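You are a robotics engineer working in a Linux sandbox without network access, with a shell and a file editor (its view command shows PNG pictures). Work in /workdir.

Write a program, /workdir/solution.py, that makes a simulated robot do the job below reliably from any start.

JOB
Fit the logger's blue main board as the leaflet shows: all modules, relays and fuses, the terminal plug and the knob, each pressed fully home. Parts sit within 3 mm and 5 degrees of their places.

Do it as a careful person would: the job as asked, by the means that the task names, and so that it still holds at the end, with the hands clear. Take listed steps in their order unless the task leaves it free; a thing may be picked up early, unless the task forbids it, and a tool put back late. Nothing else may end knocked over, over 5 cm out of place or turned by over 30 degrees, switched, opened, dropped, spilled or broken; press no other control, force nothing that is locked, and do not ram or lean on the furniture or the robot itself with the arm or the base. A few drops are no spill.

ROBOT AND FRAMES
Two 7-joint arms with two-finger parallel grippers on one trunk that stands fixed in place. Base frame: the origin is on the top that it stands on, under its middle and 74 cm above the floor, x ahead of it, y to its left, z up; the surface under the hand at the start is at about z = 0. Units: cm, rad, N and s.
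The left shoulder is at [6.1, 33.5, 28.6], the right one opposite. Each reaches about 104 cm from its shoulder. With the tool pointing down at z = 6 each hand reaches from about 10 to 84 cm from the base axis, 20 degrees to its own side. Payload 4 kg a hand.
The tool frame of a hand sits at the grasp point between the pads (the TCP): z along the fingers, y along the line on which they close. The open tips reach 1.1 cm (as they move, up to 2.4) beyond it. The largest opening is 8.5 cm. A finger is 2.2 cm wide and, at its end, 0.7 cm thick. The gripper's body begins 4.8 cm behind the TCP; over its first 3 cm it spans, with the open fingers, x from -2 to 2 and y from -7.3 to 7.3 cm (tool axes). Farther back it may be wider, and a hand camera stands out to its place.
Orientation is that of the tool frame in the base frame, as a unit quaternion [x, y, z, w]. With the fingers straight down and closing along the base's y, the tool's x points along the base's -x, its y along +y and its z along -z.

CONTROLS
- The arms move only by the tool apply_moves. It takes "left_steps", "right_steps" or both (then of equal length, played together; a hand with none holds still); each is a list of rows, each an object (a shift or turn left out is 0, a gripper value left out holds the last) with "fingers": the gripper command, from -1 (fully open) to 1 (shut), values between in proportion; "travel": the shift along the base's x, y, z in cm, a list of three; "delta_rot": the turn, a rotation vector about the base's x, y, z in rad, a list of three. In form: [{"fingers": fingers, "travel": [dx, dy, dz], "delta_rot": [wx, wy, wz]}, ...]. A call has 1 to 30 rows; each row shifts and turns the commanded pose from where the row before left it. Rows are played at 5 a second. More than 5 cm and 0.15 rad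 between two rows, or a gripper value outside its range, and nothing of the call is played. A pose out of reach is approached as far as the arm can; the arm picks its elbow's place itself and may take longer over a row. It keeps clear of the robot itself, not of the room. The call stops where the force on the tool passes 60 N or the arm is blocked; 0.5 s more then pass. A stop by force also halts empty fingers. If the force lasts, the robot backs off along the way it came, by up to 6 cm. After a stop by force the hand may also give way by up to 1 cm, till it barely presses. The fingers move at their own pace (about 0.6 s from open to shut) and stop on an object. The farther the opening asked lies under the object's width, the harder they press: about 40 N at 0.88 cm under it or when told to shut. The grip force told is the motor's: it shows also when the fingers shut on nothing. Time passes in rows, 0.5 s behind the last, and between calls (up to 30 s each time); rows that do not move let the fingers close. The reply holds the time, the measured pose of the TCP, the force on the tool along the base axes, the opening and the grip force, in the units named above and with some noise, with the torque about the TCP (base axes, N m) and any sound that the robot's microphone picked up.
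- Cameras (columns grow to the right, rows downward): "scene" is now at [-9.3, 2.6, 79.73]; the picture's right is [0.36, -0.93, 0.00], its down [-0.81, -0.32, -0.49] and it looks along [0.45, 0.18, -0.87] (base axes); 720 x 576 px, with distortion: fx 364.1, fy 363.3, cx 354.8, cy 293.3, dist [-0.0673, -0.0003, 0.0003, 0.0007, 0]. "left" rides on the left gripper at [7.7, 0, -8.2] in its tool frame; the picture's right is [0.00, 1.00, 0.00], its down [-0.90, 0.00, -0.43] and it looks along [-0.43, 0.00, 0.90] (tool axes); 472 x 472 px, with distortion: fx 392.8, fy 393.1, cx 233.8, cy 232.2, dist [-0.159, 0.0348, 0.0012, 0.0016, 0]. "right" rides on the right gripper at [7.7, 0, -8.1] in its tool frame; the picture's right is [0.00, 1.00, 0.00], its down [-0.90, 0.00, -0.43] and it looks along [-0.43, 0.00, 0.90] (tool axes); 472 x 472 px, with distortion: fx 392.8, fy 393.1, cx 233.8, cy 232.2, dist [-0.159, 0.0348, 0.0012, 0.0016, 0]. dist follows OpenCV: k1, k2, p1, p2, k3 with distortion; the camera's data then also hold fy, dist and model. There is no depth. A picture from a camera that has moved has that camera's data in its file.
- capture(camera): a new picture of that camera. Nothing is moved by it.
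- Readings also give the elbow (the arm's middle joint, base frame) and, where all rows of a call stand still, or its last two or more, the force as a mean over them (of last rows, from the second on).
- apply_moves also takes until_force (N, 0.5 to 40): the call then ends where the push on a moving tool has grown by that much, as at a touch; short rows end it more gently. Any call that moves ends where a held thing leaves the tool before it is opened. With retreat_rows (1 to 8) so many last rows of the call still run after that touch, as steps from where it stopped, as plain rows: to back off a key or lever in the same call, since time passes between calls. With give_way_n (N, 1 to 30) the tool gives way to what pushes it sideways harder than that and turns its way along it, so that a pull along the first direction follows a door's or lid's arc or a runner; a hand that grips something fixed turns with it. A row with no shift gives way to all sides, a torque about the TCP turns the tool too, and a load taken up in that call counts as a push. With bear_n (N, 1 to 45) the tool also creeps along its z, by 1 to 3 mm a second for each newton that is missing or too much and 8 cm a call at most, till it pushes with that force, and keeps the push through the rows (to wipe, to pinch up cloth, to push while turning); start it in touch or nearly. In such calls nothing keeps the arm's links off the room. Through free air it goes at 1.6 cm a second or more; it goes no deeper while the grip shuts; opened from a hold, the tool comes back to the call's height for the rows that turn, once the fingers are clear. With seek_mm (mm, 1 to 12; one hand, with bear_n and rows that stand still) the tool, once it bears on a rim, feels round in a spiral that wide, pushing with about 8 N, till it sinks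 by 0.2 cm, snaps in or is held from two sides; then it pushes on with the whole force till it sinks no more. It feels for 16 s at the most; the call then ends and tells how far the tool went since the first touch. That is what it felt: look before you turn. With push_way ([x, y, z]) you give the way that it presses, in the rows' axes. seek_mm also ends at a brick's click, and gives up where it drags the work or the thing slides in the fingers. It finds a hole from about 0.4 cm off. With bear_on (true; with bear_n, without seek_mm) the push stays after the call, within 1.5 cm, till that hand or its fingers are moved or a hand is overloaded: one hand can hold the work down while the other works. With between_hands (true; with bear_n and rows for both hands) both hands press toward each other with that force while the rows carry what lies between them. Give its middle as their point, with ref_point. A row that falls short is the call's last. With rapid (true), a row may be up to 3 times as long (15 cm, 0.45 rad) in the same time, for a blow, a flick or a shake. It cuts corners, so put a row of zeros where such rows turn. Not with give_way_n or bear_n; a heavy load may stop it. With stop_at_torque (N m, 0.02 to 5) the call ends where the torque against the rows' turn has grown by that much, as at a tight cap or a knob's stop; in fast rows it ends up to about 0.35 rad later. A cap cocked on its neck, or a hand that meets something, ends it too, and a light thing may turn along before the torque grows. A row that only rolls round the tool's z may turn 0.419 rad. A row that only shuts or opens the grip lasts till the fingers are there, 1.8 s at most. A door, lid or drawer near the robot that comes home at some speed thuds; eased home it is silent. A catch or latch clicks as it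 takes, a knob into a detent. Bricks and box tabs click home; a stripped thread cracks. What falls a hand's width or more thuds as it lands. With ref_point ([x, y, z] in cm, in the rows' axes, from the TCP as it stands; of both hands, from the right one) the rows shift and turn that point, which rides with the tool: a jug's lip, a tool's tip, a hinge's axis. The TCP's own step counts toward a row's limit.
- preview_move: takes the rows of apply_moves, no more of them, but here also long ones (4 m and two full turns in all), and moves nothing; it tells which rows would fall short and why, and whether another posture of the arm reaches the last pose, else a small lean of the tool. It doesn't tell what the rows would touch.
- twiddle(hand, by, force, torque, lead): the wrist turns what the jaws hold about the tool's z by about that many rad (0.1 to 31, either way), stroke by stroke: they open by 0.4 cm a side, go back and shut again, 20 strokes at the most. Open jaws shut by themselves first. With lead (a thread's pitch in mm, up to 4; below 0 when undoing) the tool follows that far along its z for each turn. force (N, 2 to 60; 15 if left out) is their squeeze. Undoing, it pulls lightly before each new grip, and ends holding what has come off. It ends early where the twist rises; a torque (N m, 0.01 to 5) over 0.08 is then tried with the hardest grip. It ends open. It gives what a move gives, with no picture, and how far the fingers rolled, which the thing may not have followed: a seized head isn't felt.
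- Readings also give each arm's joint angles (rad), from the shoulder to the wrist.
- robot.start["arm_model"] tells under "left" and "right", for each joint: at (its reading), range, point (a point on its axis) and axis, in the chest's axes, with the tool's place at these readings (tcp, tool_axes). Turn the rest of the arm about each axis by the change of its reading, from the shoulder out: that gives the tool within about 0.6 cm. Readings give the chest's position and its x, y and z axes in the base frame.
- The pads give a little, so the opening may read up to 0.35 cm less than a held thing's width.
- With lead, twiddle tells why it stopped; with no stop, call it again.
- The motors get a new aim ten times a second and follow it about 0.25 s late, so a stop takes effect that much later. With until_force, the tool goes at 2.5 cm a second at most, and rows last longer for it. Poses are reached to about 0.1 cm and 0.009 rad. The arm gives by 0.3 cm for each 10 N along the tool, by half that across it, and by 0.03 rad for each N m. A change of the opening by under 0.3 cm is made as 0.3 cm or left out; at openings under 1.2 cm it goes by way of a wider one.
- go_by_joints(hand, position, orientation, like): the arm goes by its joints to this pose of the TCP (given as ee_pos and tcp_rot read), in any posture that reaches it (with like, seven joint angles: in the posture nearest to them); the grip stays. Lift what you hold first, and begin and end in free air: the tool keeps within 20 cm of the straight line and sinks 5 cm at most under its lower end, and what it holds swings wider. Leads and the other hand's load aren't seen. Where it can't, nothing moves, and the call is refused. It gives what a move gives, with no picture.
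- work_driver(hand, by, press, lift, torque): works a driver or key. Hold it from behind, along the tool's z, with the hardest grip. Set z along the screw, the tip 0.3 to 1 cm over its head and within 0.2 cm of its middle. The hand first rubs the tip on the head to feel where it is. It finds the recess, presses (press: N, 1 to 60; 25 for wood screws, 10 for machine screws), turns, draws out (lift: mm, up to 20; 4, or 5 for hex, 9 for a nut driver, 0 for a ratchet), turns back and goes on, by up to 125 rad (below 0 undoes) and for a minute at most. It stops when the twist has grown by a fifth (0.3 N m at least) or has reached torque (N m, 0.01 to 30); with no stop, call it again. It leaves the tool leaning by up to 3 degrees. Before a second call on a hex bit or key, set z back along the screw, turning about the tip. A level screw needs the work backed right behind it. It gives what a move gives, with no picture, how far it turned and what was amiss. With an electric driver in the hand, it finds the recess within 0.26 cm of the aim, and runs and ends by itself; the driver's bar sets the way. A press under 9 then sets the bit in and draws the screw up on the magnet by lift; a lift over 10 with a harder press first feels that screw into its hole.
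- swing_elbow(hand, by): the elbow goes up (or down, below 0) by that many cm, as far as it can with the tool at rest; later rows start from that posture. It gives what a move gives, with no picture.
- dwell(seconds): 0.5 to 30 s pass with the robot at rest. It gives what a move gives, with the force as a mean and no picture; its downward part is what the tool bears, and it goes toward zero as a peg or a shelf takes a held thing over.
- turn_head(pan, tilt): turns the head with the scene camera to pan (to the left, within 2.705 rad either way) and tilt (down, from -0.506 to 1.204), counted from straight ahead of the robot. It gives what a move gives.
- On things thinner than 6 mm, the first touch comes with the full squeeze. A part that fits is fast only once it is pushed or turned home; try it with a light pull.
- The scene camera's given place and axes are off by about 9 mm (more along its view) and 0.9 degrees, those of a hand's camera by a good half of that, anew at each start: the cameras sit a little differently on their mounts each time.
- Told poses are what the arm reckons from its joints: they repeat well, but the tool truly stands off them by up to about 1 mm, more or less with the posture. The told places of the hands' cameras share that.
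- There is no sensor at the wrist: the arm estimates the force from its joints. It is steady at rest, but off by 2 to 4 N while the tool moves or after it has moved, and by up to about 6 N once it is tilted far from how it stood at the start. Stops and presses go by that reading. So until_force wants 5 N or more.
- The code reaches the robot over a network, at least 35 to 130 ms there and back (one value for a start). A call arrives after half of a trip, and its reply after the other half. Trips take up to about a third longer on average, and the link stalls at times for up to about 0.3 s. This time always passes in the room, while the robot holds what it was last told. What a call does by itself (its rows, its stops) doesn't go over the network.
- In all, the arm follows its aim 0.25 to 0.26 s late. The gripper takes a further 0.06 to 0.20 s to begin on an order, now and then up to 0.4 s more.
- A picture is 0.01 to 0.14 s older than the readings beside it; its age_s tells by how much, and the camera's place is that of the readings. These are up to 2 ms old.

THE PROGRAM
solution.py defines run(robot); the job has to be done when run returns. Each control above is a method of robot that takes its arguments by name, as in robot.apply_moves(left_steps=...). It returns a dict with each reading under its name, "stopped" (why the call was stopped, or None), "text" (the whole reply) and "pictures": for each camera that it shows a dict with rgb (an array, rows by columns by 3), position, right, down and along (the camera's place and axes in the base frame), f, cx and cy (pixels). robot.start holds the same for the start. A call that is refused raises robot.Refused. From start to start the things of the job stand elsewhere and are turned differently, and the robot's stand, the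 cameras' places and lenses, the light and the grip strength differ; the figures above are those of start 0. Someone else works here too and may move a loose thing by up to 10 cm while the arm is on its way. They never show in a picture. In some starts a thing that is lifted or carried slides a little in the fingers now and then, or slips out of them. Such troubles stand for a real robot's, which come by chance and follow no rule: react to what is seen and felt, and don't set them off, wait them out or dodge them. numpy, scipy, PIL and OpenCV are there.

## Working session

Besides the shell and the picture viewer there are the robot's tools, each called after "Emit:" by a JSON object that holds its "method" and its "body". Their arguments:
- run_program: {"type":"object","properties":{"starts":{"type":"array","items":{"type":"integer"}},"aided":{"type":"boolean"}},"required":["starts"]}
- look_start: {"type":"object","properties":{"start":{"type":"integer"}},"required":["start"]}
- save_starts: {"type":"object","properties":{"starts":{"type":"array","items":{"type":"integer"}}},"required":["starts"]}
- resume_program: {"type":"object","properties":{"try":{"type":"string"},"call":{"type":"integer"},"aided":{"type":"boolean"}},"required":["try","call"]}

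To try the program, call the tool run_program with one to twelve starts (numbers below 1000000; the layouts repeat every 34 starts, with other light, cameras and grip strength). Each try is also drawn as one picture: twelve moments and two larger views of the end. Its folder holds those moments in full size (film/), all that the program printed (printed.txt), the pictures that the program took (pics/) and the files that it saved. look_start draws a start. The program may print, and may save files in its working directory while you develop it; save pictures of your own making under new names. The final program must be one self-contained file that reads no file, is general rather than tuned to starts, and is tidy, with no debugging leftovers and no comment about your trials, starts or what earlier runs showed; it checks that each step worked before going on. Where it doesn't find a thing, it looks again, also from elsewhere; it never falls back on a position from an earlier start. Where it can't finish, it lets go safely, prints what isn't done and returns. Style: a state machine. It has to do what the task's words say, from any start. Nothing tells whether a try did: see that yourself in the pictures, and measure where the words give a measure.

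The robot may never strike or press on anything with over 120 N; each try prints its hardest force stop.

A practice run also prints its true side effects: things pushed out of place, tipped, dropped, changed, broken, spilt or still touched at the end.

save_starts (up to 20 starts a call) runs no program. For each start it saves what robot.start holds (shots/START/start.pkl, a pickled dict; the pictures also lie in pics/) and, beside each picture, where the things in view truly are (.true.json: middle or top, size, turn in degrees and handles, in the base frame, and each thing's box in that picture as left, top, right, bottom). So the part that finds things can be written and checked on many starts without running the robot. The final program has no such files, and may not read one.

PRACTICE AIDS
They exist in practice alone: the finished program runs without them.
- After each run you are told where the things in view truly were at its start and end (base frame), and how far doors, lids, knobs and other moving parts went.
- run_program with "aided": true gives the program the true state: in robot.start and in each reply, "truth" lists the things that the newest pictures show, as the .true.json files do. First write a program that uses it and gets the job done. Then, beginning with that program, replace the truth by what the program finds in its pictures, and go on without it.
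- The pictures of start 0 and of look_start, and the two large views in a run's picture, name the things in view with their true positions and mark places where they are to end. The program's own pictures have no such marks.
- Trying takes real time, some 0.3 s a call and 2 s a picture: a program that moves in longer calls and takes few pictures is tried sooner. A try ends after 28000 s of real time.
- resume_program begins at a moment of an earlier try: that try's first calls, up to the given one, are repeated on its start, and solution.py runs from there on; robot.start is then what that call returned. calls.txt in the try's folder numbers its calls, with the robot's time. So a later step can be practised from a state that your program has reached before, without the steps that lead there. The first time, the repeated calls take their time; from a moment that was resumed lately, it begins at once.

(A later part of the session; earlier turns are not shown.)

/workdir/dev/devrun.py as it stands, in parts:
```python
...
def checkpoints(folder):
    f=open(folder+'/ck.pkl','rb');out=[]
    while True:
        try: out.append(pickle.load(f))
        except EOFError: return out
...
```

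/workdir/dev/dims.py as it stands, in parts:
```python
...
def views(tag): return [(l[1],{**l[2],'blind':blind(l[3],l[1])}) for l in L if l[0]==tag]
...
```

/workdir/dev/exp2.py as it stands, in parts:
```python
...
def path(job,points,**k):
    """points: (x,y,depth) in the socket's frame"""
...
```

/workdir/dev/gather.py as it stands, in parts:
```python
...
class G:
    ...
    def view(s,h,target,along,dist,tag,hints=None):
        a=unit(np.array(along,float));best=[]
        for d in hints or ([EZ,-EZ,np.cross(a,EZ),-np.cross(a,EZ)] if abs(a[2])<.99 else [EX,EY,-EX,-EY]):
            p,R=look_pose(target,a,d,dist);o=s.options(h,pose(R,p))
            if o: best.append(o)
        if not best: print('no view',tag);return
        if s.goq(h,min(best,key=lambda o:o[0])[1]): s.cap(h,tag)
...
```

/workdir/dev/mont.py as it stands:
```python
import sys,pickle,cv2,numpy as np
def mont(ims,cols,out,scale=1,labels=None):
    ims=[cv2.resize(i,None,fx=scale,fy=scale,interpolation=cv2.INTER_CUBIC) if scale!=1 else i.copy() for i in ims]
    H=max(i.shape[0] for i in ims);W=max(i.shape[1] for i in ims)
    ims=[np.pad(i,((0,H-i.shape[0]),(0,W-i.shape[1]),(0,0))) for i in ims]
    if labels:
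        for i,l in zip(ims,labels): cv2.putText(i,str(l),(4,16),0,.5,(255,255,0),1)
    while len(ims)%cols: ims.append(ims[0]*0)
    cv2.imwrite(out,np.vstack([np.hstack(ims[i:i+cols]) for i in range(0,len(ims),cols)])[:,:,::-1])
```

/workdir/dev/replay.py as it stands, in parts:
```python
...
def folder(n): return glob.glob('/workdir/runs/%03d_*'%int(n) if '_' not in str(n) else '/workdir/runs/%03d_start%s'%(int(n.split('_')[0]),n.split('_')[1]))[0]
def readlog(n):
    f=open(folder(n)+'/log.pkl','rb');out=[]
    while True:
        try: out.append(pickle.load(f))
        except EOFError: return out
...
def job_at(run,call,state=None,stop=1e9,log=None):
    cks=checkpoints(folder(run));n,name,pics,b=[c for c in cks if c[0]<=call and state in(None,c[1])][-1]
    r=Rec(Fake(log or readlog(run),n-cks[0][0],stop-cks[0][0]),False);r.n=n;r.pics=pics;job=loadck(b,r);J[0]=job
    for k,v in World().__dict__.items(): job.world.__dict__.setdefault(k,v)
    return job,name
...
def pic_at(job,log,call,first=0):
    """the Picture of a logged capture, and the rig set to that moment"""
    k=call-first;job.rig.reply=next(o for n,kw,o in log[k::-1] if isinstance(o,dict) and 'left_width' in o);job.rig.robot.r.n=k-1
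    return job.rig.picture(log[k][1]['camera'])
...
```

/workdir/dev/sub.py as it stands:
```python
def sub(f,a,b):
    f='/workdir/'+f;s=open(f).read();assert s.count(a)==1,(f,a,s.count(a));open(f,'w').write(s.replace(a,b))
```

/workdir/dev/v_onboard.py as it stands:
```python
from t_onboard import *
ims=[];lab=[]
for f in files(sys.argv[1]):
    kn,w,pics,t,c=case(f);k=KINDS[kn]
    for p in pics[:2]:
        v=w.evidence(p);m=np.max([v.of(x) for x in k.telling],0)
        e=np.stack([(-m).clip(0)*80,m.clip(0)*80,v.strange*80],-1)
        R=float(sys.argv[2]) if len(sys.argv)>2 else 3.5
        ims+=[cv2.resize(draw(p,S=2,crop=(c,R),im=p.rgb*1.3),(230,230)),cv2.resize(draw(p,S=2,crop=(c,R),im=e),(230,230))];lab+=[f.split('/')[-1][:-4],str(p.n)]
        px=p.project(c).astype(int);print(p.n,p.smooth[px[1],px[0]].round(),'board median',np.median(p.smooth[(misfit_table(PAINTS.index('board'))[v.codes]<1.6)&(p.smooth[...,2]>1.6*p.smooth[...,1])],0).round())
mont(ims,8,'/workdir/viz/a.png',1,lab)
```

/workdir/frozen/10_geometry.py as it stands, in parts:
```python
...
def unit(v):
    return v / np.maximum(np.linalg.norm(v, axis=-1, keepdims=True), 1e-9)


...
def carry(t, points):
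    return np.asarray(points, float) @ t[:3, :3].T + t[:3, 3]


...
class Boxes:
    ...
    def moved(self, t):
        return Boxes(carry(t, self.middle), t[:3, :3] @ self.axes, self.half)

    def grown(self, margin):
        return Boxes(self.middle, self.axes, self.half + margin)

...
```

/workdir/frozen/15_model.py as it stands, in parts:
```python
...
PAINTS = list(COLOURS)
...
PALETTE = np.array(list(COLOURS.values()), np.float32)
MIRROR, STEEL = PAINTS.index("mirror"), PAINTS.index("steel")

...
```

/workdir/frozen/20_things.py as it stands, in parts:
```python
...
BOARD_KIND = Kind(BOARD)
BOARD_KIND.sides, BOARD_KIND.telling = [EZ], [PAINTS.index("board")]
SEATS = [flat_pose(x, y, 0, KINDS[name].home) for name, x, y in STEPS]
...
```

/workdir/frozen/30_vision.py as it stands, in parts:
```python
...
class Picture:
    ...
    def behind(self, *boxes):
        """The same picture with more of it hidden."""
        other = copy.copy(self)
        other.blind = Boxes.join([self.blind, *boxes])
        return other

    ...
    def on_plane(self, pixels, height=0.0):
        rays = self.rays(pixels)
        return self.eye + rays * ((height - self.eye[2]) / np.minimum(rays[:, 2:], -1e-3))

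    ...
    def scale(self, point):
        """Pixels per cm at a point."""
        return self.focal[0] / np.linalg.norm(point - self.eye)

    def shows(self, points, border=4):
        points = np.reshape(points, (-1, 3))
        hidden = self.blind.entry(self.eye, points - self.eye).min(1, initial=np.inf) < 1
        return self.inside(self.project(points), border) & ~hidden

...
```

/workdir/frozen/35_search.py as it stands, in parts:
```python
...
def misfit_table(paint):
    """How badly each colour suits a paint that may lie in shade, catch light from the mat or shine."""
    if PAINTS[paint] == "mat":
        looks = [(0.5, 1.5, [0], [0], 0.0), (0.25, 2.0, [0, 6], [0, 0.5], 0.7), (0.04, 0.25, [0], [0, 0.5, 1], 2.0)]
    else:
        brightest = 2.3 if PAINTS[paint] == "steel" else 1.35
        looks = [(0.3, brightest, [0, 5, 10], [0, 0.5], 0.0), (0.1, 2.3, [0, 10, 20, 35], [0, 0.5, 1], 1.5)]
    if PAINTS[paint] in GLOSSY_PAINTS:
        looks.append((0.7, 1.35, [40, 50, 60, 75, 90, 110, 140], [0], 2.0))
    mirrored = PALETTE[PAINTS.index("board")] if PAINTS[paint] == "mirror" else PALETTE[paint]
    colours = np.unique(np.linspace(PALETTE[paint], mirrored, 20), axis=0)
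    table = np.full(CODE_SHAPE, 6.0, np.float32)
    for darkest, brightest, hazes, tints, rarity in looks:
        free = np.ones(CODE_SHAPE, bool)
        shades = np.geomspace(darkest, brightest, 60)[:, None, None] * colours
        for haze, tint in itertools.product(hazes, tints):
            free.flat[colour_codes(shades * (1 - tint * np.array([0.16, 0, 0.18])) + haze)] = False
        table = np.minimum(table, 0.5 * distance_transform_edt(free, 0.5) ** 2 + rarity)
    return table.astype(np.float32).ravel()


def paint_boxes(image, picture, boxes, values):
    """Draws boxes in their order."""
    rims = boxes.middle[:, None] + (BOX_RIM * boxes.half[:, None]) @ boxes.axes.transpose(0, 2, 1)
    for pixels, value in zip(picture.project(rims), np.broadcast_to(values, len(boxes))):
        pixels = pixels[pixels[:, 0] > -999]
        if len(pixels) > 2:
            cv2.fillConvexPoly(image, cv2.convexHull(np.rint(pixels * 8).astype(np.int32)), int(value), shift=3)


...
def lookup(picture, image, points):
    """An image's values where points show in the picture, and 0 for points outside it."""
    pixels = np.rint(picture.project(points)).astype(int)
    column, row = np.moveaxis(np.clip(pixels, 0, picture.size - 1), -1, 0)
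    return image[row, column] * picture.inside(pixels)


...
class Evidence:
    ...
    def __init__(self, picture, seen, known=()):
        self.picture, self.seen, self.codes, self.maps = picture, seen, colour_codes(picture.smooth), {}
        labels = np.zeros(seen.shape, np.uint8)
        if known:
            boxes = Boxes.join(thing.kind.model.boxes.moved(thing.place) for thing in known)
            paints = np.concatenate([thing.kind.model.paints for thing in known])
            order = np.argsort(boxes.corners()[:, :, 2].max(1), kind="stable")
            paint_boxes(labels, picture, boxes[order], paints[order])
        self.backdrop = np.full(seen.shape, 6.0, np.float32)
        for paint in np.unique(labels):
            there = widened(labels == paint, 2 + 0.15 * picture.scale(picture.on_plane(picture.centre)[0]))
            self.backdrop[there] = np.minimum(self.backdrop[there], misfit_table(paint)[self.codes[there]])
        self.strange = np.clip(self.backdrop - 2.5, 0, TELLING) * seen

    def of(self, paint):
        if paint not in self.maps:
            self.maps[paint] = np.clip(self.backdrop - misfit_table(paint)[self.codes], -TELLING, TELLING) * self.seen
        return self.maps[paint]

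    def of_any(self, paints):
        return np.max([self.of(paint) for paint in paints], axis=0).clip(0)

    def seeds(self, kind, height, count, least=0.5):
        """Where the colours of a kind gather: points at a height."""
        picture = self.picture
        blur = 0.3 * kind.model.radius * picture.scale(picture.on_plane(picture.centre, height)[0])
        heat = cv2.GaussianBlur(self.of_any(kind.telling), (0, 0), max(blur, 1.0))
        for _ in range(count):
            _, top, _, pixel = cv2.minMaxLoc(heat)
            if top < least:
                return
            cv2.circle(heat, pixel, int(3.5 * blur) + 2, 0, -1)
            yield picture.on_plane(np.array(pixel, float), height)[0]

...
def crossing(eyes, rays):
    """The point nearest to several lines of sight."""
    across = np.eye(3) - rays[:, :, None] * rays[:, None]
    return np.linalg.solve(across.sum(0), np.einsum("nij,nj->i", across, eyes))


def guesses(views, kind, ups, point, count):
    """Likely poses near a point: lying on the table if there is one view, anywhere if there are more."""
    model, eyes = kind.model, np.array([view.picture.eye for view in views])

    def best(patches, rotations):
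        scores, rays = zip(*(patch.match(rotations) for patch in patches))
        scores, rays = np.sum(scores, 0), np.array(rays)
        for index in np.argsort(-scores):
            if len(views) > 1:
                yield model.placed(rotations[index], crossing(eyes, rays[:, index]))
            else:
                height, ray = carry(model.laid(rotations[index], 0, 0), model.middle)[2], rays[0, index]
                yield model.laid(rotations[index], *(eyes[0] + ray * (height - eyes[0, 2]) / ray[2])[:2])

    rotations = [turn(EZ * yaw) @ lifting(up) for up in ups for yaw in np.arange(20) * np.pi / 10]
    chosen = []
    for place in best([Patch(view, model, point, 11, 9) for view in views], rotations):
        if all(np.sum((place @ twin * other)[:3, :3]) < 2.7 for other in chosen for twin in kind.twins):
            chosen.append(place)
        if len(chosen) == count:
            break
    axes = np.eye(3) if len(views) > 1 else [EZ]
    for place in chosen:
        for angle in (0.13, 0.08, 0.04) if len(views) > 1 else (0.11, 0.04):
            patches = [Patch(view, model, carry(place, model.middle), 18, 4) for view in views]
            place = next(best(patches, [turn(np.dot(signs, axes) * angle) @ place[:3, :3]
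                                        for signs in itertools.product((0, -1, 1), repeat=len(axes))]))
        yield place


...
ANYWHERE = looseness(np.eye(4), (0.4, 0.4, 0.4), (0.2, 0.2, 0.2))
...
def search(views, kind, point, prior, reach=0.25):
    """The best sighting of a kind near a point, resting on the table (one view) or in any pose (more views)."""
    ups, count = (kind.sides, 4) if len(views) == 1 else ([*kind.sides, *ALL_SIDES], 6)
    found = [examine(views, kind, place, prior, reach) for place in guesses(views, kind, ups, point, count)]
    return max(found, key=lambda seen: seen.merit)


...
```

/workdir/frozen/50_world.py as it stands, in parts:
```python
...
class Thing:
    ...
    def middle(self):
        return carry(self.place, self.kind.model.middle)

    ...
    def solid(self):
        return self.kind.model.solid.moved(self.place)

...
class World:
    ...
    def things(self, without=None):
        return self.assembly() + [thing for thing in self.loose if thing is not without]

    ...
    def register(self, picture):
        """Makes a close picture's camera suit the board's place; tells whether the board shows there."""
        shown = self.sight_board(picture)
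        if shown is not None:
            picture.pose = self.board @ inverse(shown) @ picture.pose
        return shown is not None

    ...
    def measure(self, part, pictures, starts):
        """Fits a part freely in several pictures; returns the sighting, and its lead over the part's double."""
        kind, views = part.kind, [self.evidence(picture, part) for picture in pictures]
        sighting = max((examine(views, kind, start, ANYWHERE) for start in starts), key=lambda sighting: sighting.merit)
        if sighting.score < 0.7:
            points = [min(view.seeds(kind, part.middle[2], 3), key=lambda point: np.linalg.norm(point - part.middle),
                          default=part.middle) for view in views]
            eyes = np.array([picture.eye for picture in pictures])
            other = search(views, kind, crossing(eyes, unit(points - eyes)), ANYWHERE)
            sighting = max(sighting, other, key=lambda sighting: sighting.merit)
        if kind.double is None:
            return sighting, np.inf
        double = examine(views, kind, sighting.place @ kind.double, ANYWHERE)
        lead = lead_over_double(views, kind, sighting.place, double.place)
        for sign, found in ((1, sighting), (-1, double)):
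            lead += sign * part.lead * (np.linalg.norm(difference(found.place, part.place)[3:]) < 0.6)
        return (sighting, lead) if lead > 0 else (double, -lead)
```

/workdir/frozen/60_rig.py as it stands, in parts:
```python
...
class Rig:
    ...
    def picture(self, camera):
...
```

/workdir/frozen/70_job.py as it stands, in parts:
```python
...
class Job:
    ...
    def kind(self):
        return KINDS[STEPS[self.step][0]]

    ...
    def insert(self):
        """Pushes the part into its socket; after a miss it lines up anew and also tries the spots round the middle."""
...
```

View /workdir/viz/a.png

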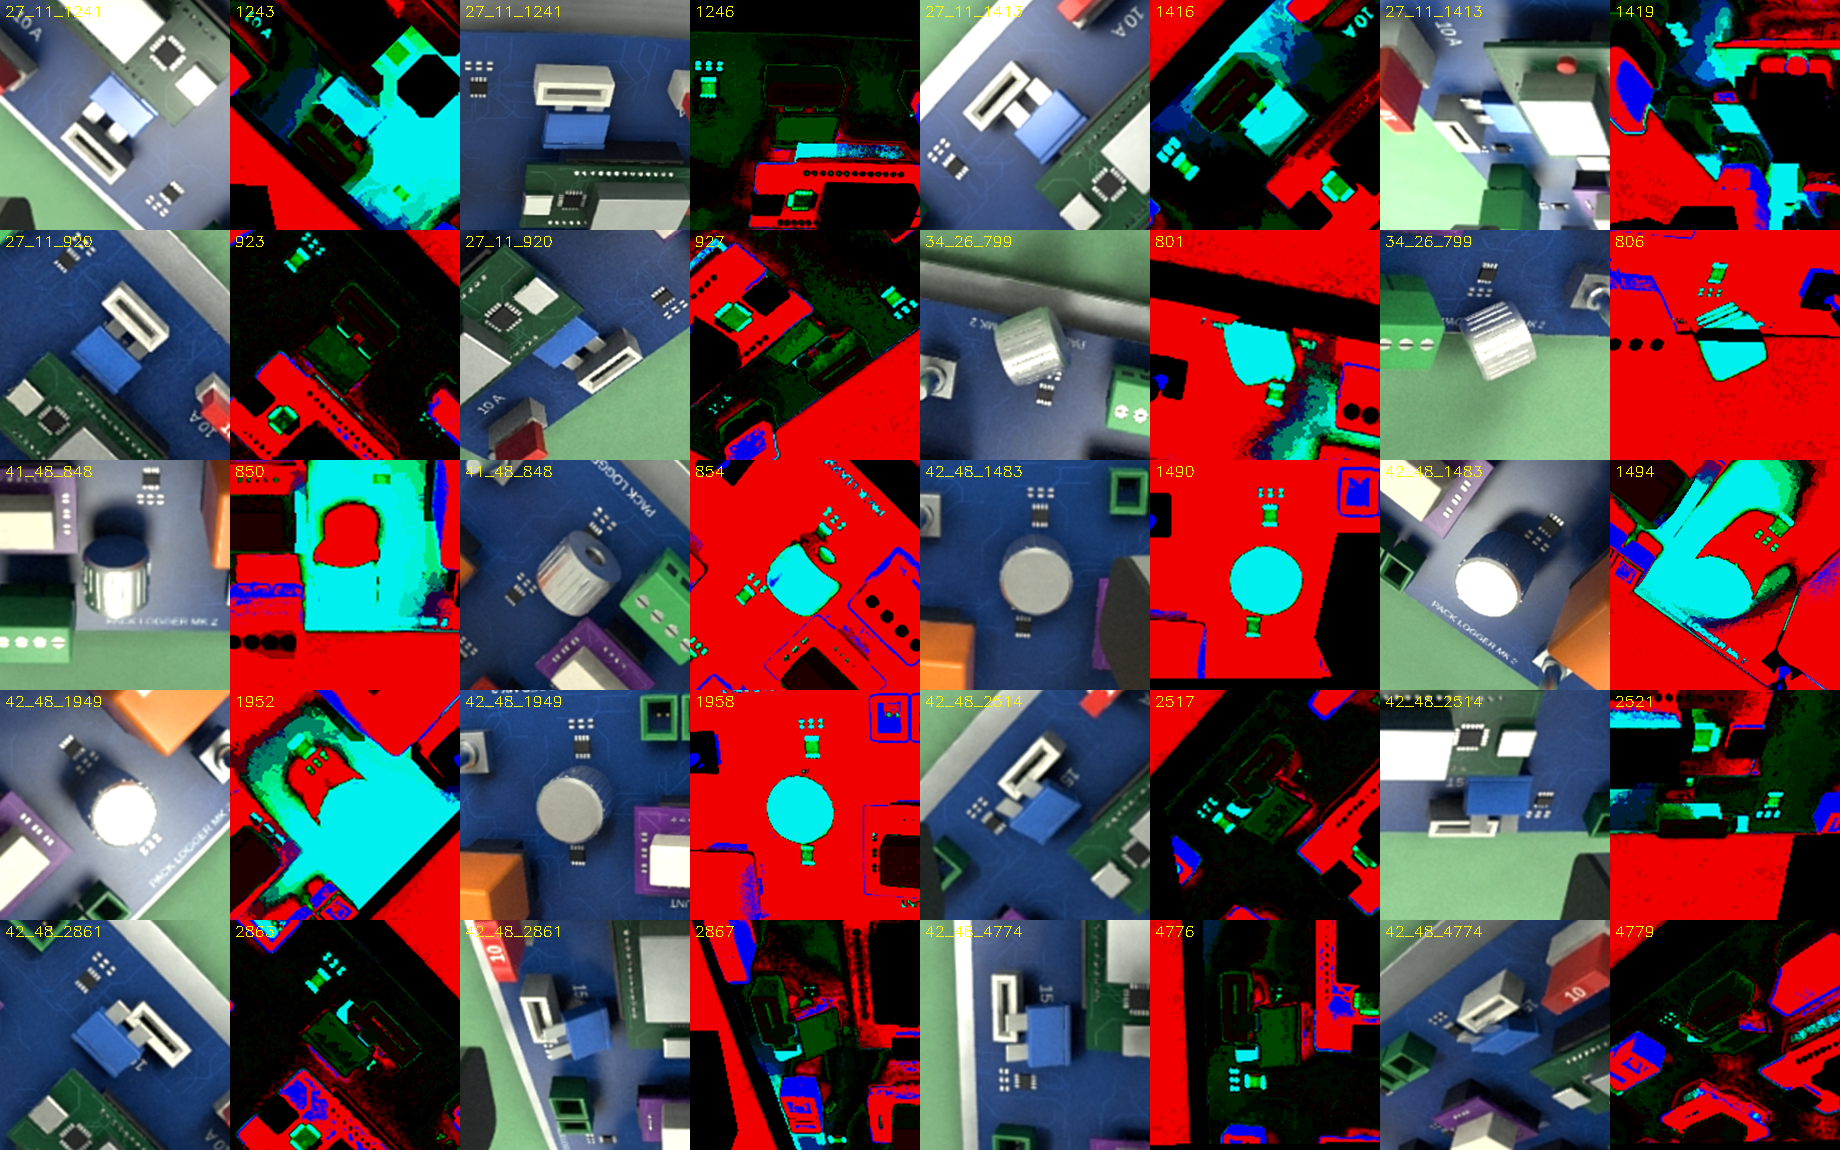

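```bash
cd /workdir && cat > dev/s_deck.py <<'E'
from replay import *
import io,contextlib
B=PALETTE[PAINTS.index('board')];A=np.linalg.pinv(np.c_[B,np.ones(3)])
out=[]
for run in sys.argv[1:]:
    log=readlog(run);cks=checkpoints(folder(run));first=cks[0][0];rows=[]
    for (n,name,pics,b),nxt in zip(cks,cks[1:]):
        if name!='verify': continue
        job,_=job_at(run,n,'verify',log=log);w=job.world
        for k in range(n+1,nxt[0]+1):
            if log[k-first][0]!='capture': continue
            with contextlib.redirect_stdout(io.StringIO()):
                p=pic_at(job,log,k,first);w.register(p)
            g=np.stack(np.meshgrid(np.arange(-10,10,.2),np.arange(-6,6,.2),[DECK+.01]),-1).reshape(-1,3);g=carry(w.board,g)
            ok=p.behind(*(t.solid.grown(.15) for t in w.things()[1:]),BOARD.solid[2:].moved(w.board).grown(.15)).shows(g)
            c=lookup(p,p.smooth[...,0],g[ok]),lookup(p,p.smooth[...,1],g[ok]),lookup(p,p.smooth[...,2],g[ok]);c=np.stack(c,-1)
            ah=c@A.T;r=c-ah@np.c_[B,np.ones(3)].T
            rows.append([*np.percentile(ah[:,0],[10,50,90,98]),*np.percentile(ah[:,1],[10,50,90]),*np.percentile(r[:,1],[10,50,90])])
    rows=np.array(rows);print(run,'median',np.median(rows,0),'\n      max',rows.max(0),'\n      min',rows.min(0),flush=True)
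E
cd dev; export OMP_NUM_THREADS=1; (python3 s_deck.py 41_68 41_81 41_62 41_65 41_42 41_49 39_34 > /tmp/o0 & python3 s_deck.py 40_36 40_37 40_38 40_39 40_40 40_41 40_47 > /tmp/o1; wait); cat /tmp/o0 /tmp/o1
```

```text
41_68 median [ 0.36  0.77  0.96  0.99  4.27 15.06 33.48 -1.43 -0.27  1.17] 
      max [  0.62   0.95   1.12   1.19  18.46  39.13 111.58  -0.3    0.98   2.22] 
      min [ 0.27  0.53  0.79  0.85 -0.79  6.46 14.08 -2.39 -0.98  0.2 ]
41_81 median [ 0.41  0.74  0.94  0.99  5.3  15.87 25.12 -0.61  0.01  0.72] 
      max [  0.78   1.02   1.18   1.22  14.5   46.65 106.42   0.63   1.16   1.73] 
      min [ 0.23  0.47  0.66  0.75  1.51  9.73 15.7  -1.27 -0.54  0.33]
41_62 median [ 0.37  0.69  0.91  0.97  5.55 18.71 42.27 -1.22 -0.27  0.53] 
      max [ 0.6   0.81  1.01  1.13 10.49 39.69 79.97 -0.56  0.04  1.25] 
      min [ 0.28  0.5   0.72  0.8   1.83 12.85 17.12 -1.35 -0.79 -0.08]
41_65 median [ 0.4   0.66  0.9   0.98  5.53 14.78 27.03 -0.59  0.21  0.98] 
      max [ 0.54  0.92  1.12  1.17 16.18 35.73 46.89 -0.27  0.56  1.48] 
      min [ 0.27  0.49  0.71  0.76  1.15  9.23 18.3  -1.5  -0.9  -0.19]
41_42 median [ 0.39  0.72  0.9   0.99  3.62 15.37 26.33 -0.49  0.15  1.06] 
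      max [ 0.59  0.94  1.14  1.21  9.62 37.43 82.25 -0.21  0.59  1.56] 
      min [ 0.21  0.42  0.68  0.78 -0.56  9.58 15.99 -1.46 -0.43  0.48]
41_49 median [ 0.42  0.73  0.9   0.98  7.26 18.17 39.13 -0.68  0.13  0.9 ] 
      max [  0.71   1.02   1.15   1.21  24.82  63.21 109.97  -0.11   0.72   1.56] 
      min [ 0.28  0.51  0.71  0.79  2.26 10.33 20.48 -1.39 -0.28  0.77]
39_34 median [ 0.38  0.72  0.91  0.95  1.87 16.65 31.14 -1.3  -0.39  0.58] 
      max [  0.47   0.81   1.11   1.17  19.27  48.93 106.54  -1.11   0.04   1.49] 
      min [ 0.29  0.56  0.77  0.83 -1.82  6.41 18.49 -1.68 -0.83  0.08]
40_36 median [ 0.4   0.65  0.86  0.95  7.93 22.45 43.9  -0.68 -0.03  0.9 ] 
      max [ 0.57  0.82  0.96  1.09 13.71 56.69 82.57 -0.42  0.19  1.22] 
      min [ 0.29  0.53  0.72  0.78  0.23 11.17 22.74 -1.08 -0.43  0.41]
40_37 median [ 0.36  0.65  0.82  0.86 11.28 27.86 58.58 -1.18 -0.44  0.46] 
      max [ 0.57  0.88  1.04  1.09 17.98 50.51 89.6  -0.86 -0.08  0.9 ] 
      min [ 0.26  0.5   0.67  0.82  2.05  8.97 14.53 -1.5  -0.75 -0.01]
40_38 median [ 0.37  0.57  0.73  0.83  7.   23.84 64.   -0.93 -0.28  0.68] 
      max [ 0.63  0.91  1.14  1.21 14.4  44.87 75.96 -0.28  0.79  1.98] 
      min [ 0.24  0.37  0.53  0.62  0.81  9.61 18.08 -1.33 -0.63  0.21]
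40_39 median [ 0.34  0.67  0.89  0.96  7.77 23.39 53.99 -1.09 -0.24  0.82] 
      max [ 0.64  0.89  1.06  1.11 13.69 32.29 73.41 -0.52  0.17  1.07] 
      min [ 0.23  0.46  0.73  0.79  1.15  7.79 14.88 -1.91 -0.83  0.19]
40_40 median [ 0.45  0.7   0.87  0.93  4.42 13.77 20.73 -0.74 -0.13  0.67] 
      max [ 0.51  0.79  0.99  1.08  9.73 19.56 29.11 -0.37  0.21  0.95] 
      min [ 0.31  0.62  0.81  0.9   0.52  9.85 14.91 -1.44 -0.43  0.38]
40_41 median [ 0.43  0.69  0.92  0.98  6.4  20.71 39.32 -0.82 -0.05  0.85] 
      max [ 0.64  0.92  1.02  1.08 17.3  35.01 77.95 -0.05  0.49  1.59] 
      min [ 0.25  0.44  0.67  0.79 -0.61  7.73 14.87 -1.48 -0.61  0.19]
40_47 median [ 0.38  0.7   0.97  1.04  4.7  15.57 30.28 -0.89  0.05  0.85] 
      max [ 0.79  1.03  1.18  1.25 13.44 31.8  74.87 -0.38  0.43  1.48] 
      min [ 0.23  0.38  0.66  0.78  1.83  8.92 17.42 -1.54 -0.52  0.43]
```

```bash
cd /workdir && cp -r src bak/src_042 && python3 - <<'E'
import sys; sys.path.insert(0,'dev')
from sub import sub
sub('src/35_search.py','''def paint_boxes(image''','''def lacquer_misfit(rgb):
    """The same for many pixels of the board, which may shine but is nowhere much bluer than its lit parts are."""
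    lit, shine, green = (rgb @ np.linalg.inv([PALETTE[LACQUER], (1, 1, 1), (0, 1, 0)])).T
    too_blue, too_pale = lit / max(np.percentile(lit, 90), 0.7) - 1.12, shine - 25 - 250 * lit
    return ((green / (5 + 0.04 * np.abs(shine))) ** 2 + (too_blue.clip(0) / 0.2) ** 2 + (too_pale.clip(0) / 20) ** 2
            + 10 * (0.2 - lit).clip(0, 0.15))


def paint_boxes(image''')
sub('src/35_search.py','''            self.backdrop[there] = np.minimum(self.backdrop[there], misfit_table(paint)[self.codes[there]])
''','''            misfit = lacquer_misfit(picture.smooth[there]) if paint == LACQUER else misfit_table(paint)[self.codes[there]]
            self.backdrop[there] = np.minimum(self.backdrop[there], misfit)
''')
sub('src/15_model.py','''MIRROR, STEEL = PAINTS.index("mirror"), PAINTS.index("steel")''','''LACQUER, MIRROR, STEEL = map(PAINTS.index, ("board", "mirror", "steel"))''')
sub('src/35_search.py','''PALETTE[PAINTS.index("board")] if PAINTS[paint] == "mirror" else PALETTE[paint]''','''PALETTE[LACQUER if paint == MIRROR else paint]''')
sub('src/20_things.py','''[PAINTS.index("board")]''','''[LACQUER]''')
E
cd dev; python3 v_onboard.py 27_11_920,27_11_1241,27_11_1413,42_48_2514,42_48_2861,42_48_4774,42_48_1483,42_48_1949,41_48_848,34_26_799 5 >/dev/null
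```

```text
(no output)
```

View /workdir/viz/a.png

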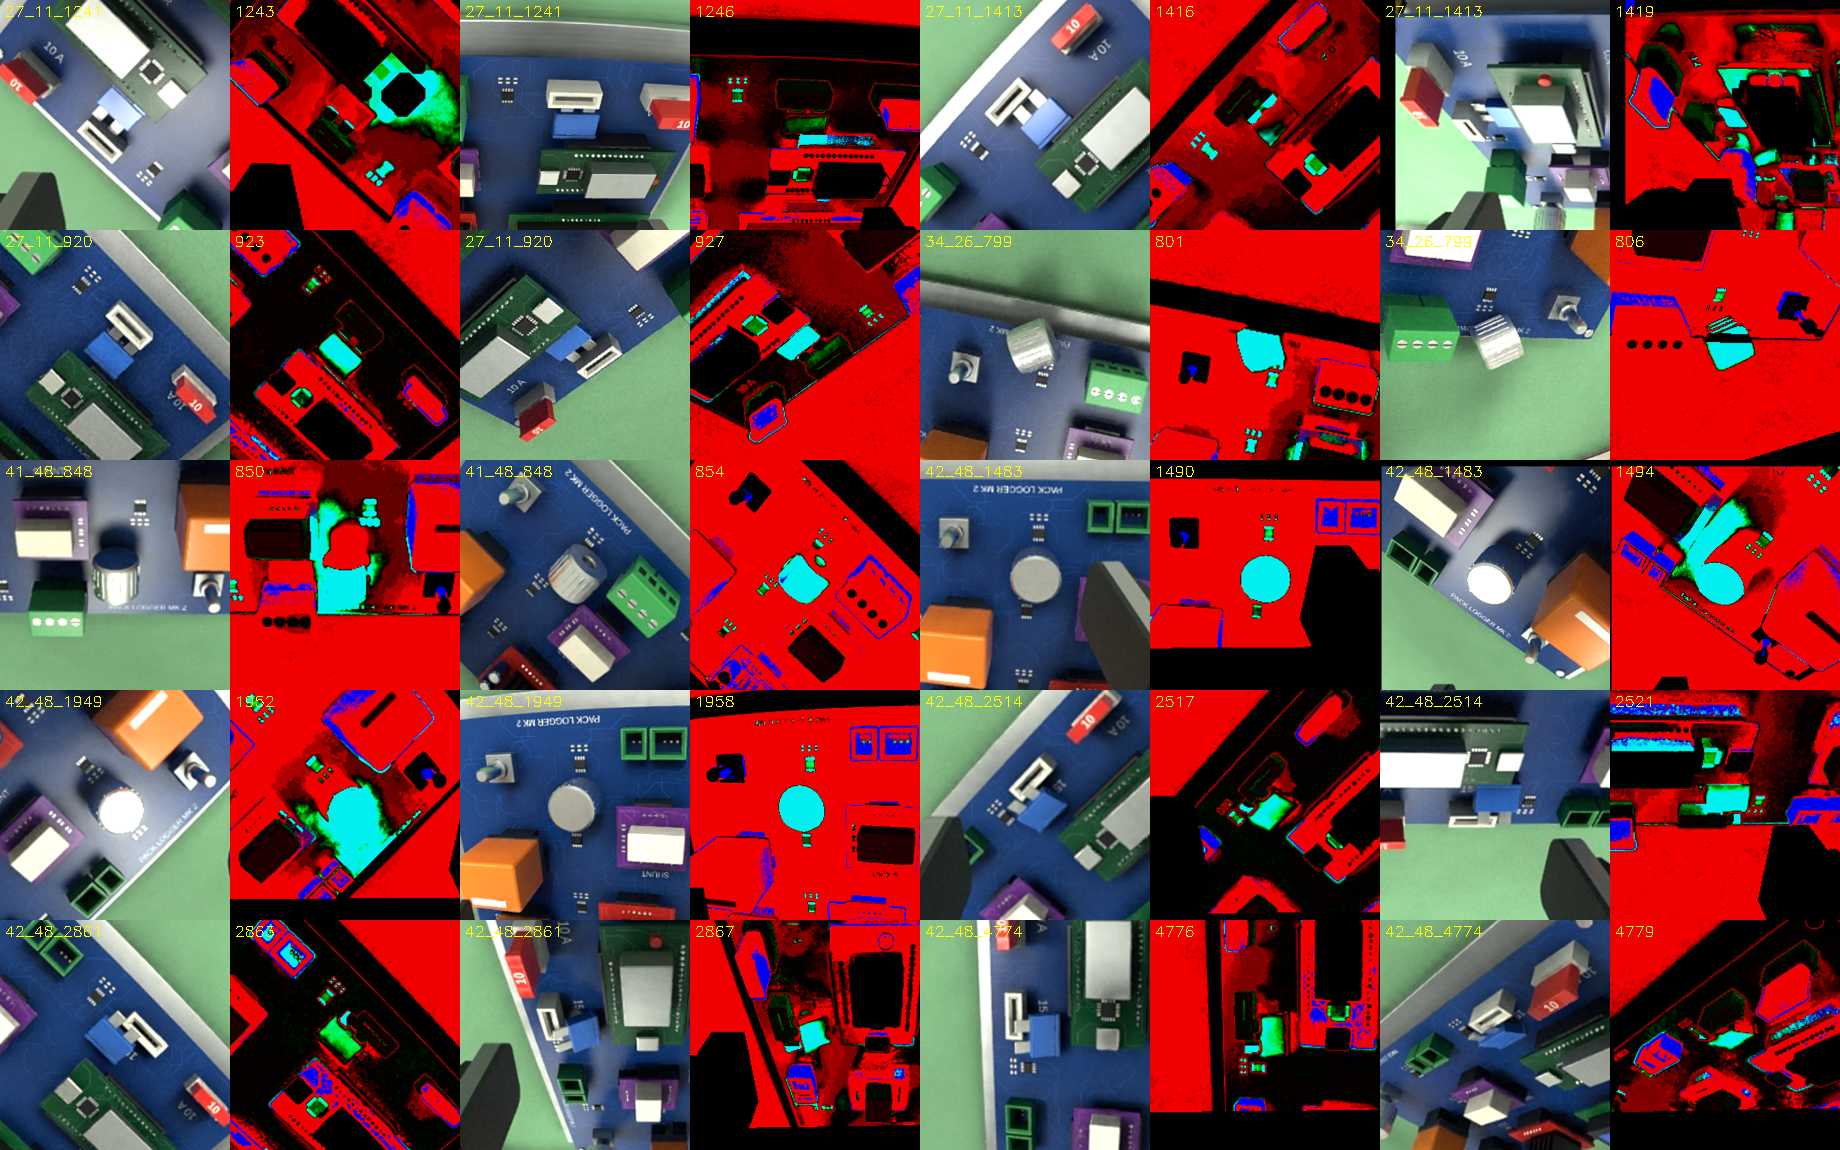

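```bash
cd /workdir && python3 - <<'E'
import sys; sys.path.insert(0,'dev')
from sub import sub
sub('src/35_search.py','shine - 25 - 250 * lit','shine - 25 - 500 * lit')
sub('src/35_search.py','''    def seeds(self, kind, height, count, least=0.5):
        """Where the colours of a kind gather: points at a height."""
        picture = self.picture
        blur = 0.3 * kind.model.radius * picture.scale(picture.on_plane(picture.centre, height)[0])
        heat = cv2.GaussianBlur(self.of_any(kind.telling), (0, 0), max(blur, 1.0))
''','''    def heat(self, kind, point):
        """How densely the colours of a kind gather, for a thing as far away as a point; and the blur in pixels."""
        blur = max(0.3 * kind.model.radius * self.picture.scale(point), 1.0)
        return cv2.GaussianBlur(np.max([self.of(paint) for paint in kind.telling], axis=0).clip(0), (0, 0), blur), blur

    def seeds(self, kind, height, count, least=0.5):
        """Where the colours of a kind gather: points at a height."""
        picture = self.picture
        heat, blur = self.heat(kind, picture.on_plane(picture.centre, height)[0])
''')
sub('src/35_search.py','''    def of_any(self, paints):
        return np.max([self.of(paint) for paint in paints], axis=0).clip(0)

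''','')
sub('src/35_search.py','''def guesses(views''','''def gathering(views, kind, point):
    """The point near a given one at which the colours of a kind gather in all views."""
    offsets = np.stack(np.meshgrid(*[np.arange(-6, 6.1, 0.25)] * 2, np.arange(0.2, 5.5, 0.25)), -1).reshape(-1, 3)
    points = point * (1, 1, 0) + offsets
    votes = np.mean([lookup(view.picture, view.heat(kind, point)[0], points) ** 0.5 for view in views], axis=0)
    return points[(votes - 0.008 * ((points - point) ** 2).sum(1)).argmax()]


def guesses(views''')
sub('src/50_world.py','''            points = [min(view.seeds(kind, part.middle[2], 3), key=lambda point: np.linalg.norm(point - part.middle),
                          default=part.middle) for view in views]
            eyes = np.array([picture.eye for picture in pictures])
            other = search(views, kind, crossing(eyes, unit(points - eyes)), ANYWHERE)
''','''            other = search(views, kind, gathering(views, kind, part.middle), ANYWHERE)
''')
E
grep -n "of_any" -r src dev/*.py | head; cat > dev/ob.sh <<'E'
cd /workdir/dev; export OMP_NUM_THREADS=1; (timeout 560 python3 t_onboard.py ${1:-_} 0 > /tmp/o0 2>&1 &  timeout 560 python3 t_onboard.py ${1:-_} 1 > /tmp/o1 2>&1; wait); sort /tmp/o0 /tmp/o1
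E
sh dev/ob.sh
```

```text
21_1_448     relay     n2 sus [0, '-'] err [ 0.21  0.01 -0.02] tilt   2/  0 g 47.7 q 0.78 s0.67 sc 0.72 lead 4.1 ok 3s
21_1_467     relay     n2 sus [0, '-'] err [ 0.14  0.07 -0.13] tilt   1/  0 g 49.4 q 0.80 s0.61 sc 0.70 lead 4.4 ok 4s
21_1_485     relay     n2 sus [0, '-'] err [ 0.27 -0.03  0.02] tilt   4/  0 g 48.1 q 0.80 s0.64 sc 0.72 lead 4.5 ok 3s
22 30
22_31_375    relay     n2 sus [0, 0] err [ 0.   -0.09 -0.11] tilt  89/ 90 g 63.6 q 0.78 s0.74 sc 0.76 lead 2.9 ok 3s
23_1_121     display   n2 sus ['-', '-'] err [ 0.05  0.02 -0.17] tilt   1/  0 g 92.7 q 0.67 s0.60 sc 0.64 lead 1.7 ok 3s
24 30
24_6_133     display   n2 sus [0, '-'] err [-0.11  0.04 -0.14] tilt   1/  0 g 92.3 q 0.64 s0.59 sc 0.61 lead 5.9 ok 3s
24_6_710     relay     n2 sus [0, 0] err [-0.12  0.07 -0.19] tilt 102/103 g 60.7 q 0.75 s0.71 sc 0.73 lead 1.6 ok 3s
24_6_872     red fuse  n2 sus [0, 0] err [-0.19  0.05 -0.15] tilt  53/ 52 g 15.6 q 0.88 s0.89 sc 0.89 lead inf ok 2s
27_11_1241   blue fuse n2 sus ['-', 0] err [ 1.14 -0.18 -1.08] tilt  22/ 88 g -1.1 q-0.42 s0.38 sc-0.17 lead inf miss 2s
27_11_1401   blue fuse n2 sus [1, '-'] err [0.24 0.07 0.11] tilt  53/ 88 g  2.7 q 0.16 s0.54 sc 0.35 lead inf miss 2s
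27_11_1413   blue fuse n2 sus ['-', '-'] err [0.63 0.25 0.33] tilt  18/ 88 g  0.6 q-0.11 s0.36 sc 0.13 lead inf miss 2s
27_11_1833   blue fuse n2 sus [1, '-'] err [ 0.17  0.12 -0.06] tilt  59/ 88 g  7.0 q 0.48 s0.59 sc 0.53 lead inf WRONG! 2s
27_11_1848   blue fuse n2 sus [0, 0] err [0.16 0.08 0.02] tilt  54/ 88 g  9.2 q 0.65 s0.63 sc 0.64 lead inf WRONG! 2s
27_11_1863   blue fuse n2 sus [1, 0] err [ 0.18  0.06 -0.07] tilt  87/ 88 g 10.5 q 0.54 s0.89 sc 0.71 lead inf ok 2s
27_11_876    relay     n2 sus [0, 0] err [ 0.14  0.11 -0.05] tilt   0/  0 g 55.7 q 0.79 s0.73 sc 0.76 lead 4.9 ok 3s
27_11_920    blue fuse n2 sus [1, 0] err [ 0.16  0.09 -0.01] tilt  54/ 88 g  8.6 q 0.62 s0.66 sc 0.64 lead inf WRONG! 2s
31_20_246    driver    n2 sus [0, '-'] err [-0.13  0.02 -0.09] tilt   0/  0 g 27.0 q 0.35 s0.79 sc 0.57 lead 6.6 ok 6s
34_26_799    knob      n2 sus [0, 0] err [-0.03  0.11 -0.17] tilt  91/ 90 g 10.7 q 0.42 s0.76 sc 0.59 lead 0.2 ok 4s
34_26_822    knob      n4 sus [0, '-'] err [ 0.01  0.17 -0.12] tilt  90/ 90 g 15.0 q 0.33 s0.51 sc 0.42 lead 0.0 ok 6s
38_18_385    relay     n2 sus [0, 0] err [ 0.01  0.09 -0.15] tilt   5/  4 g 55.8 q 0.86 s0.64 sc 0.75 lead 5.4 ok 3s
39_35_325    shunt     n2 sus [0, 0] err [-0.04 -0.06 -0.1 ] tilt 128/129 g 26.8 q 0.66 s0.74 sc 0.70 lead 5.8 ok 4s
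41_48_1206   knob      n2 sus [0, '-'] err [ 0.02 -0.05 -0.08] tilt  90/ 90 g 14.4 q 0.46 s0.63 sc 0.54 lead 0.8 ok 4s
41_48_1438   knob      n2 sus [0, 0] err [-0.   -0.03 -0.04] tilt  89/ 90 g  9.6 q 0.30 s0.59 sc 0.44 lead 0.5 ok 5s
41_48_1516   knob      n4 sus [0, 0] err [-0.02 -0.06 -0.08] tilt  91/ 90 g 22.9 q 0.51 s0.61 sc 0.56 lead 0.4 ok 7s
41_48_848    knob      n2 sus [0, 0] err [0.02 0.15 1.07] tilt  56/ 90 g 11.1 q 0.39 s0.55 sc 0.47 lead 1.0 WRONG! 4s
41_48_872    knob      n4 sus [0, 0] err [-0.05 -0.05 -0.11] tilt  90/ 90 g 19.9 q 0.51 s0.67 sc 0.59 lead 0.8 ok 7s
41_48_905    knob      n3 sus [0, 0] err [-0.02 -0.05 -0.09] tilt  90/ 90 g 18.8 q 0.49 s0.74 sc 0.61 lead 1.1 ok 7s
41_48_934    knob      n4 sus [0, 0] err [-0.18  0.05  0.03] tilt 100/ 90 g 19.7 q 0.47 s0.47 sc 0.47 lead 0.0 ok 5s
41_48_969    knob      n3 sus [0, 0] err [ 0.01 -0.06 -0.09] tilt  91/ 90 g 25.7 q 0.62 s0.79 sc 0.71 lead 1.2 ok 6s
41_50_250    driver    n2 sus [0, 0] err [ 0.15  0.05 -0.11] tilt   0/  0 g 24.4 q 0.26 s0.73 sc 0.50 lead 5.1 ok 5s
42_48_1040   knob      n2 sus [0, '-'] err [ 0.17 -0.51  0.22] tilt 123/  0 g  6.8 q 0.14 s0.32 sc 0.23 lead 0.6 miss 4s
42_48_1378   knob      n2 sus [0, 0] err [ 0.01 -0.01 -0.08] tilt   0/  0 g 15.7 q 0.44 s0.72 sc 0.58 lead 1.4 ok 4s
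42_48_1403   knob      n2 sus [0, '-'] err [-0.02 -0.   -0.09] tilt   0/  0 g 11.1 q 0.41 s0.64 sc 0.53 lead 1.3 ok 4s
42_48_1483   knob      n3 sus [0, 0] err [-0.03  0.01 -0.11] tilt   1/  0 g 16.1 q 0.21 s0.64 sc 0.42 lead 1.8 ok 6s
42_48_1949   knob      n2 sus [0, 0] err [-0.22  0.06  0.19] tilt   9/  0 g 16.1 q 0.58 s0.44 sc 0.51 lead 1.7 ok 4s
42_48_2149   knob      n2 sus ['-', 0] err [ 0.07  1.2  -0.36] tilt  40/  0 g  2.8 q 0.09 s0.32 sc 0.20 lead 1.1 miss 4s
42_48_2284   knob      n2 sus [0, 0] err [-0.02 -0.02 -0.06] tilt   0/  0 g 13.5 q 0.41 s0.75 sc 0.58 lead 1.1 ok 4s
42_48_2331   knob      n2 sus [0, 0] err [-0.02  0.04 -0.13] tilt   1/  0 g 12.2 q 0.42 s0.73 sc 0.57 lead 1.3 ok 5s
42_48_2358   knob      n2 sus [0, 0] err [-0.02 -0.03 -0.11] tilt   1/  0 g 13.1 q 0.46 s0.74 sc 0.60 lead 1.6 ok 4s
42_48_2434   red fuse  n2 sus [0, 0] err [ 0.01 -0.06 -0.06] tilt  81/ 88 g 11.0 q 0.61 s0.71 sc 0.66 lead inf ok 2s
42_48_2514   blue fuse n2 sus [0, 2] err [ 0.02 -0.03 -0.08] tilt 115/117 g 10.2 q 0.48 s0.79 sc 0.64 lead inf ok 2s
42_48_2708   blue fuse n2 sus [0, 0] err [ 0.01 -0.02 -0.04] tilt 117/117 g 12.1 q 0.52 s0.80 sc 0.66 lead inf ok 2s
42_48_2861   blue fuse n2 sus [0, 0] err [ 0.02 -0.01 -0.08] tilt 115/117 g  6.6 q 0.34 s0.82 sc 0.58 lead inf ok 2s
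42_48_3074   blue fuse n2 sus [0, '-'] err [0.82 1.17 4.28] tilt  41/117 g -0.3 q-0.09 s0.38 sc 0.14 lead inf miss 2s
42_48_3214   blue fuse n2 sus [0, 1] err [ 0.01 -0.03 -0.1 ] tilt 117/117 g  7.9 q 0.41 s0.87 sc 0.64 lead inf ok 2s
42_48_3514   blue fuse n2 sus [0, 0] err [ 0.02 -0.03 -0.07] tilt 116/117 g  9.0 q 0.46 s0.80 sc 0.63 lead inf ok 2s
42_48_3587   blue fuse n2 sus [1, 0] err [ 0.03 -0.03 -0.08] tilt 115/117 g  4.6 q 0.12 s0.76 sc 0.37 lead inf LOW 3s
42_48_3703   blue fuse n2 sus [0, '-'] err [ 0.01 -0.03 -0.08] tilt 115/117 g  5.3 q 0.21 s0.81 sc 0.46 lead inf ok 2s
42_48_3950   blue fuse n2 sus [1, 0] err [ 0.   -0.02 -0.07] tilt 114/117 g  9.4 q 0.43 s0.79 sc 0.61 lead inf ok 2s
42_48_4160   blue fuse n2 sus [0, 0] err [-0.   -0.02 -0.04] tilt 115/117 g  5.4 q 0.24 s0.80 sc 0.49 lead inf ok 2s
42_48_4390   blue fuse n2 sus [0, 0] err [ 0.02 -0.01 -0.03] tilt 116/117 g 10.6 q 0.45 s0.75 sc 0.60 lead inf ok 2s
42_48_4461   blue fuse n2 sus [1, 0] err [ 0.41 -0.03 -0.17] tilt  38/117 g  1.3 q 0.09 s0.42 sc 0.26 lead inf miss 2s
42_48_4543   blue fuse n2 sus [0, 0] err [ 0.01 -0.03 -0.1 ] tilt 115/117 g  8.1 q 0.36 s0.82 sc 0.59 lead inf ok 3s
42_48_4687   blue fuse n2 sus [0, 1] err [-0.01 -0.02 -0.11] tilt 117/117 g  8.6 q 0.45 s0.82 sc 0.63 lead inf ok 2s
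42_48_4774   blue fuse n2 sus [0, 0] err [ 0.01 -0.03 -0.09] tilt 114/117 g  5.0 q 0.25 s0.81 sc 0.50 lead inf ok 2s
42_48_5267   blue fuse n2 sus [0, '-'] err [0.97 1.83 3.71] tilt  52/117 g  0.3 q-1.00 s0.30 sc-0.75 lead inf miss 2s
42_48_5521   blue fuse n2 sus [0, 0] err [ 0.01 -0.03 -0.08] tilt 115/117 g  9.7 q 0.46 s0.76 sc 0.61 lead inf ok 2s
42_48_5665   blue fuse n2 sus [1, '-'] err [ 0.02 -0.02 -0.07] tilt 115/117 g  2.5 q 0.11 s0.80 sc 0.36 lead inf LOW 2s
42_48_5767   blue fuse n2 sus [1, '-'] err [ 0.02 -0.03 -0.11] tilt 114/117 g  7.1 q 0.32 s0.69 sc 0.51 lead inf ok 2s
42_48_876    knob      n2 sus [0, 0] err [-0.03 -0.03 -0.16] tilt   0/  0 g 14.4 q 0.42 s0.62 sc 0.52 lead 1.1 ok 4s
```

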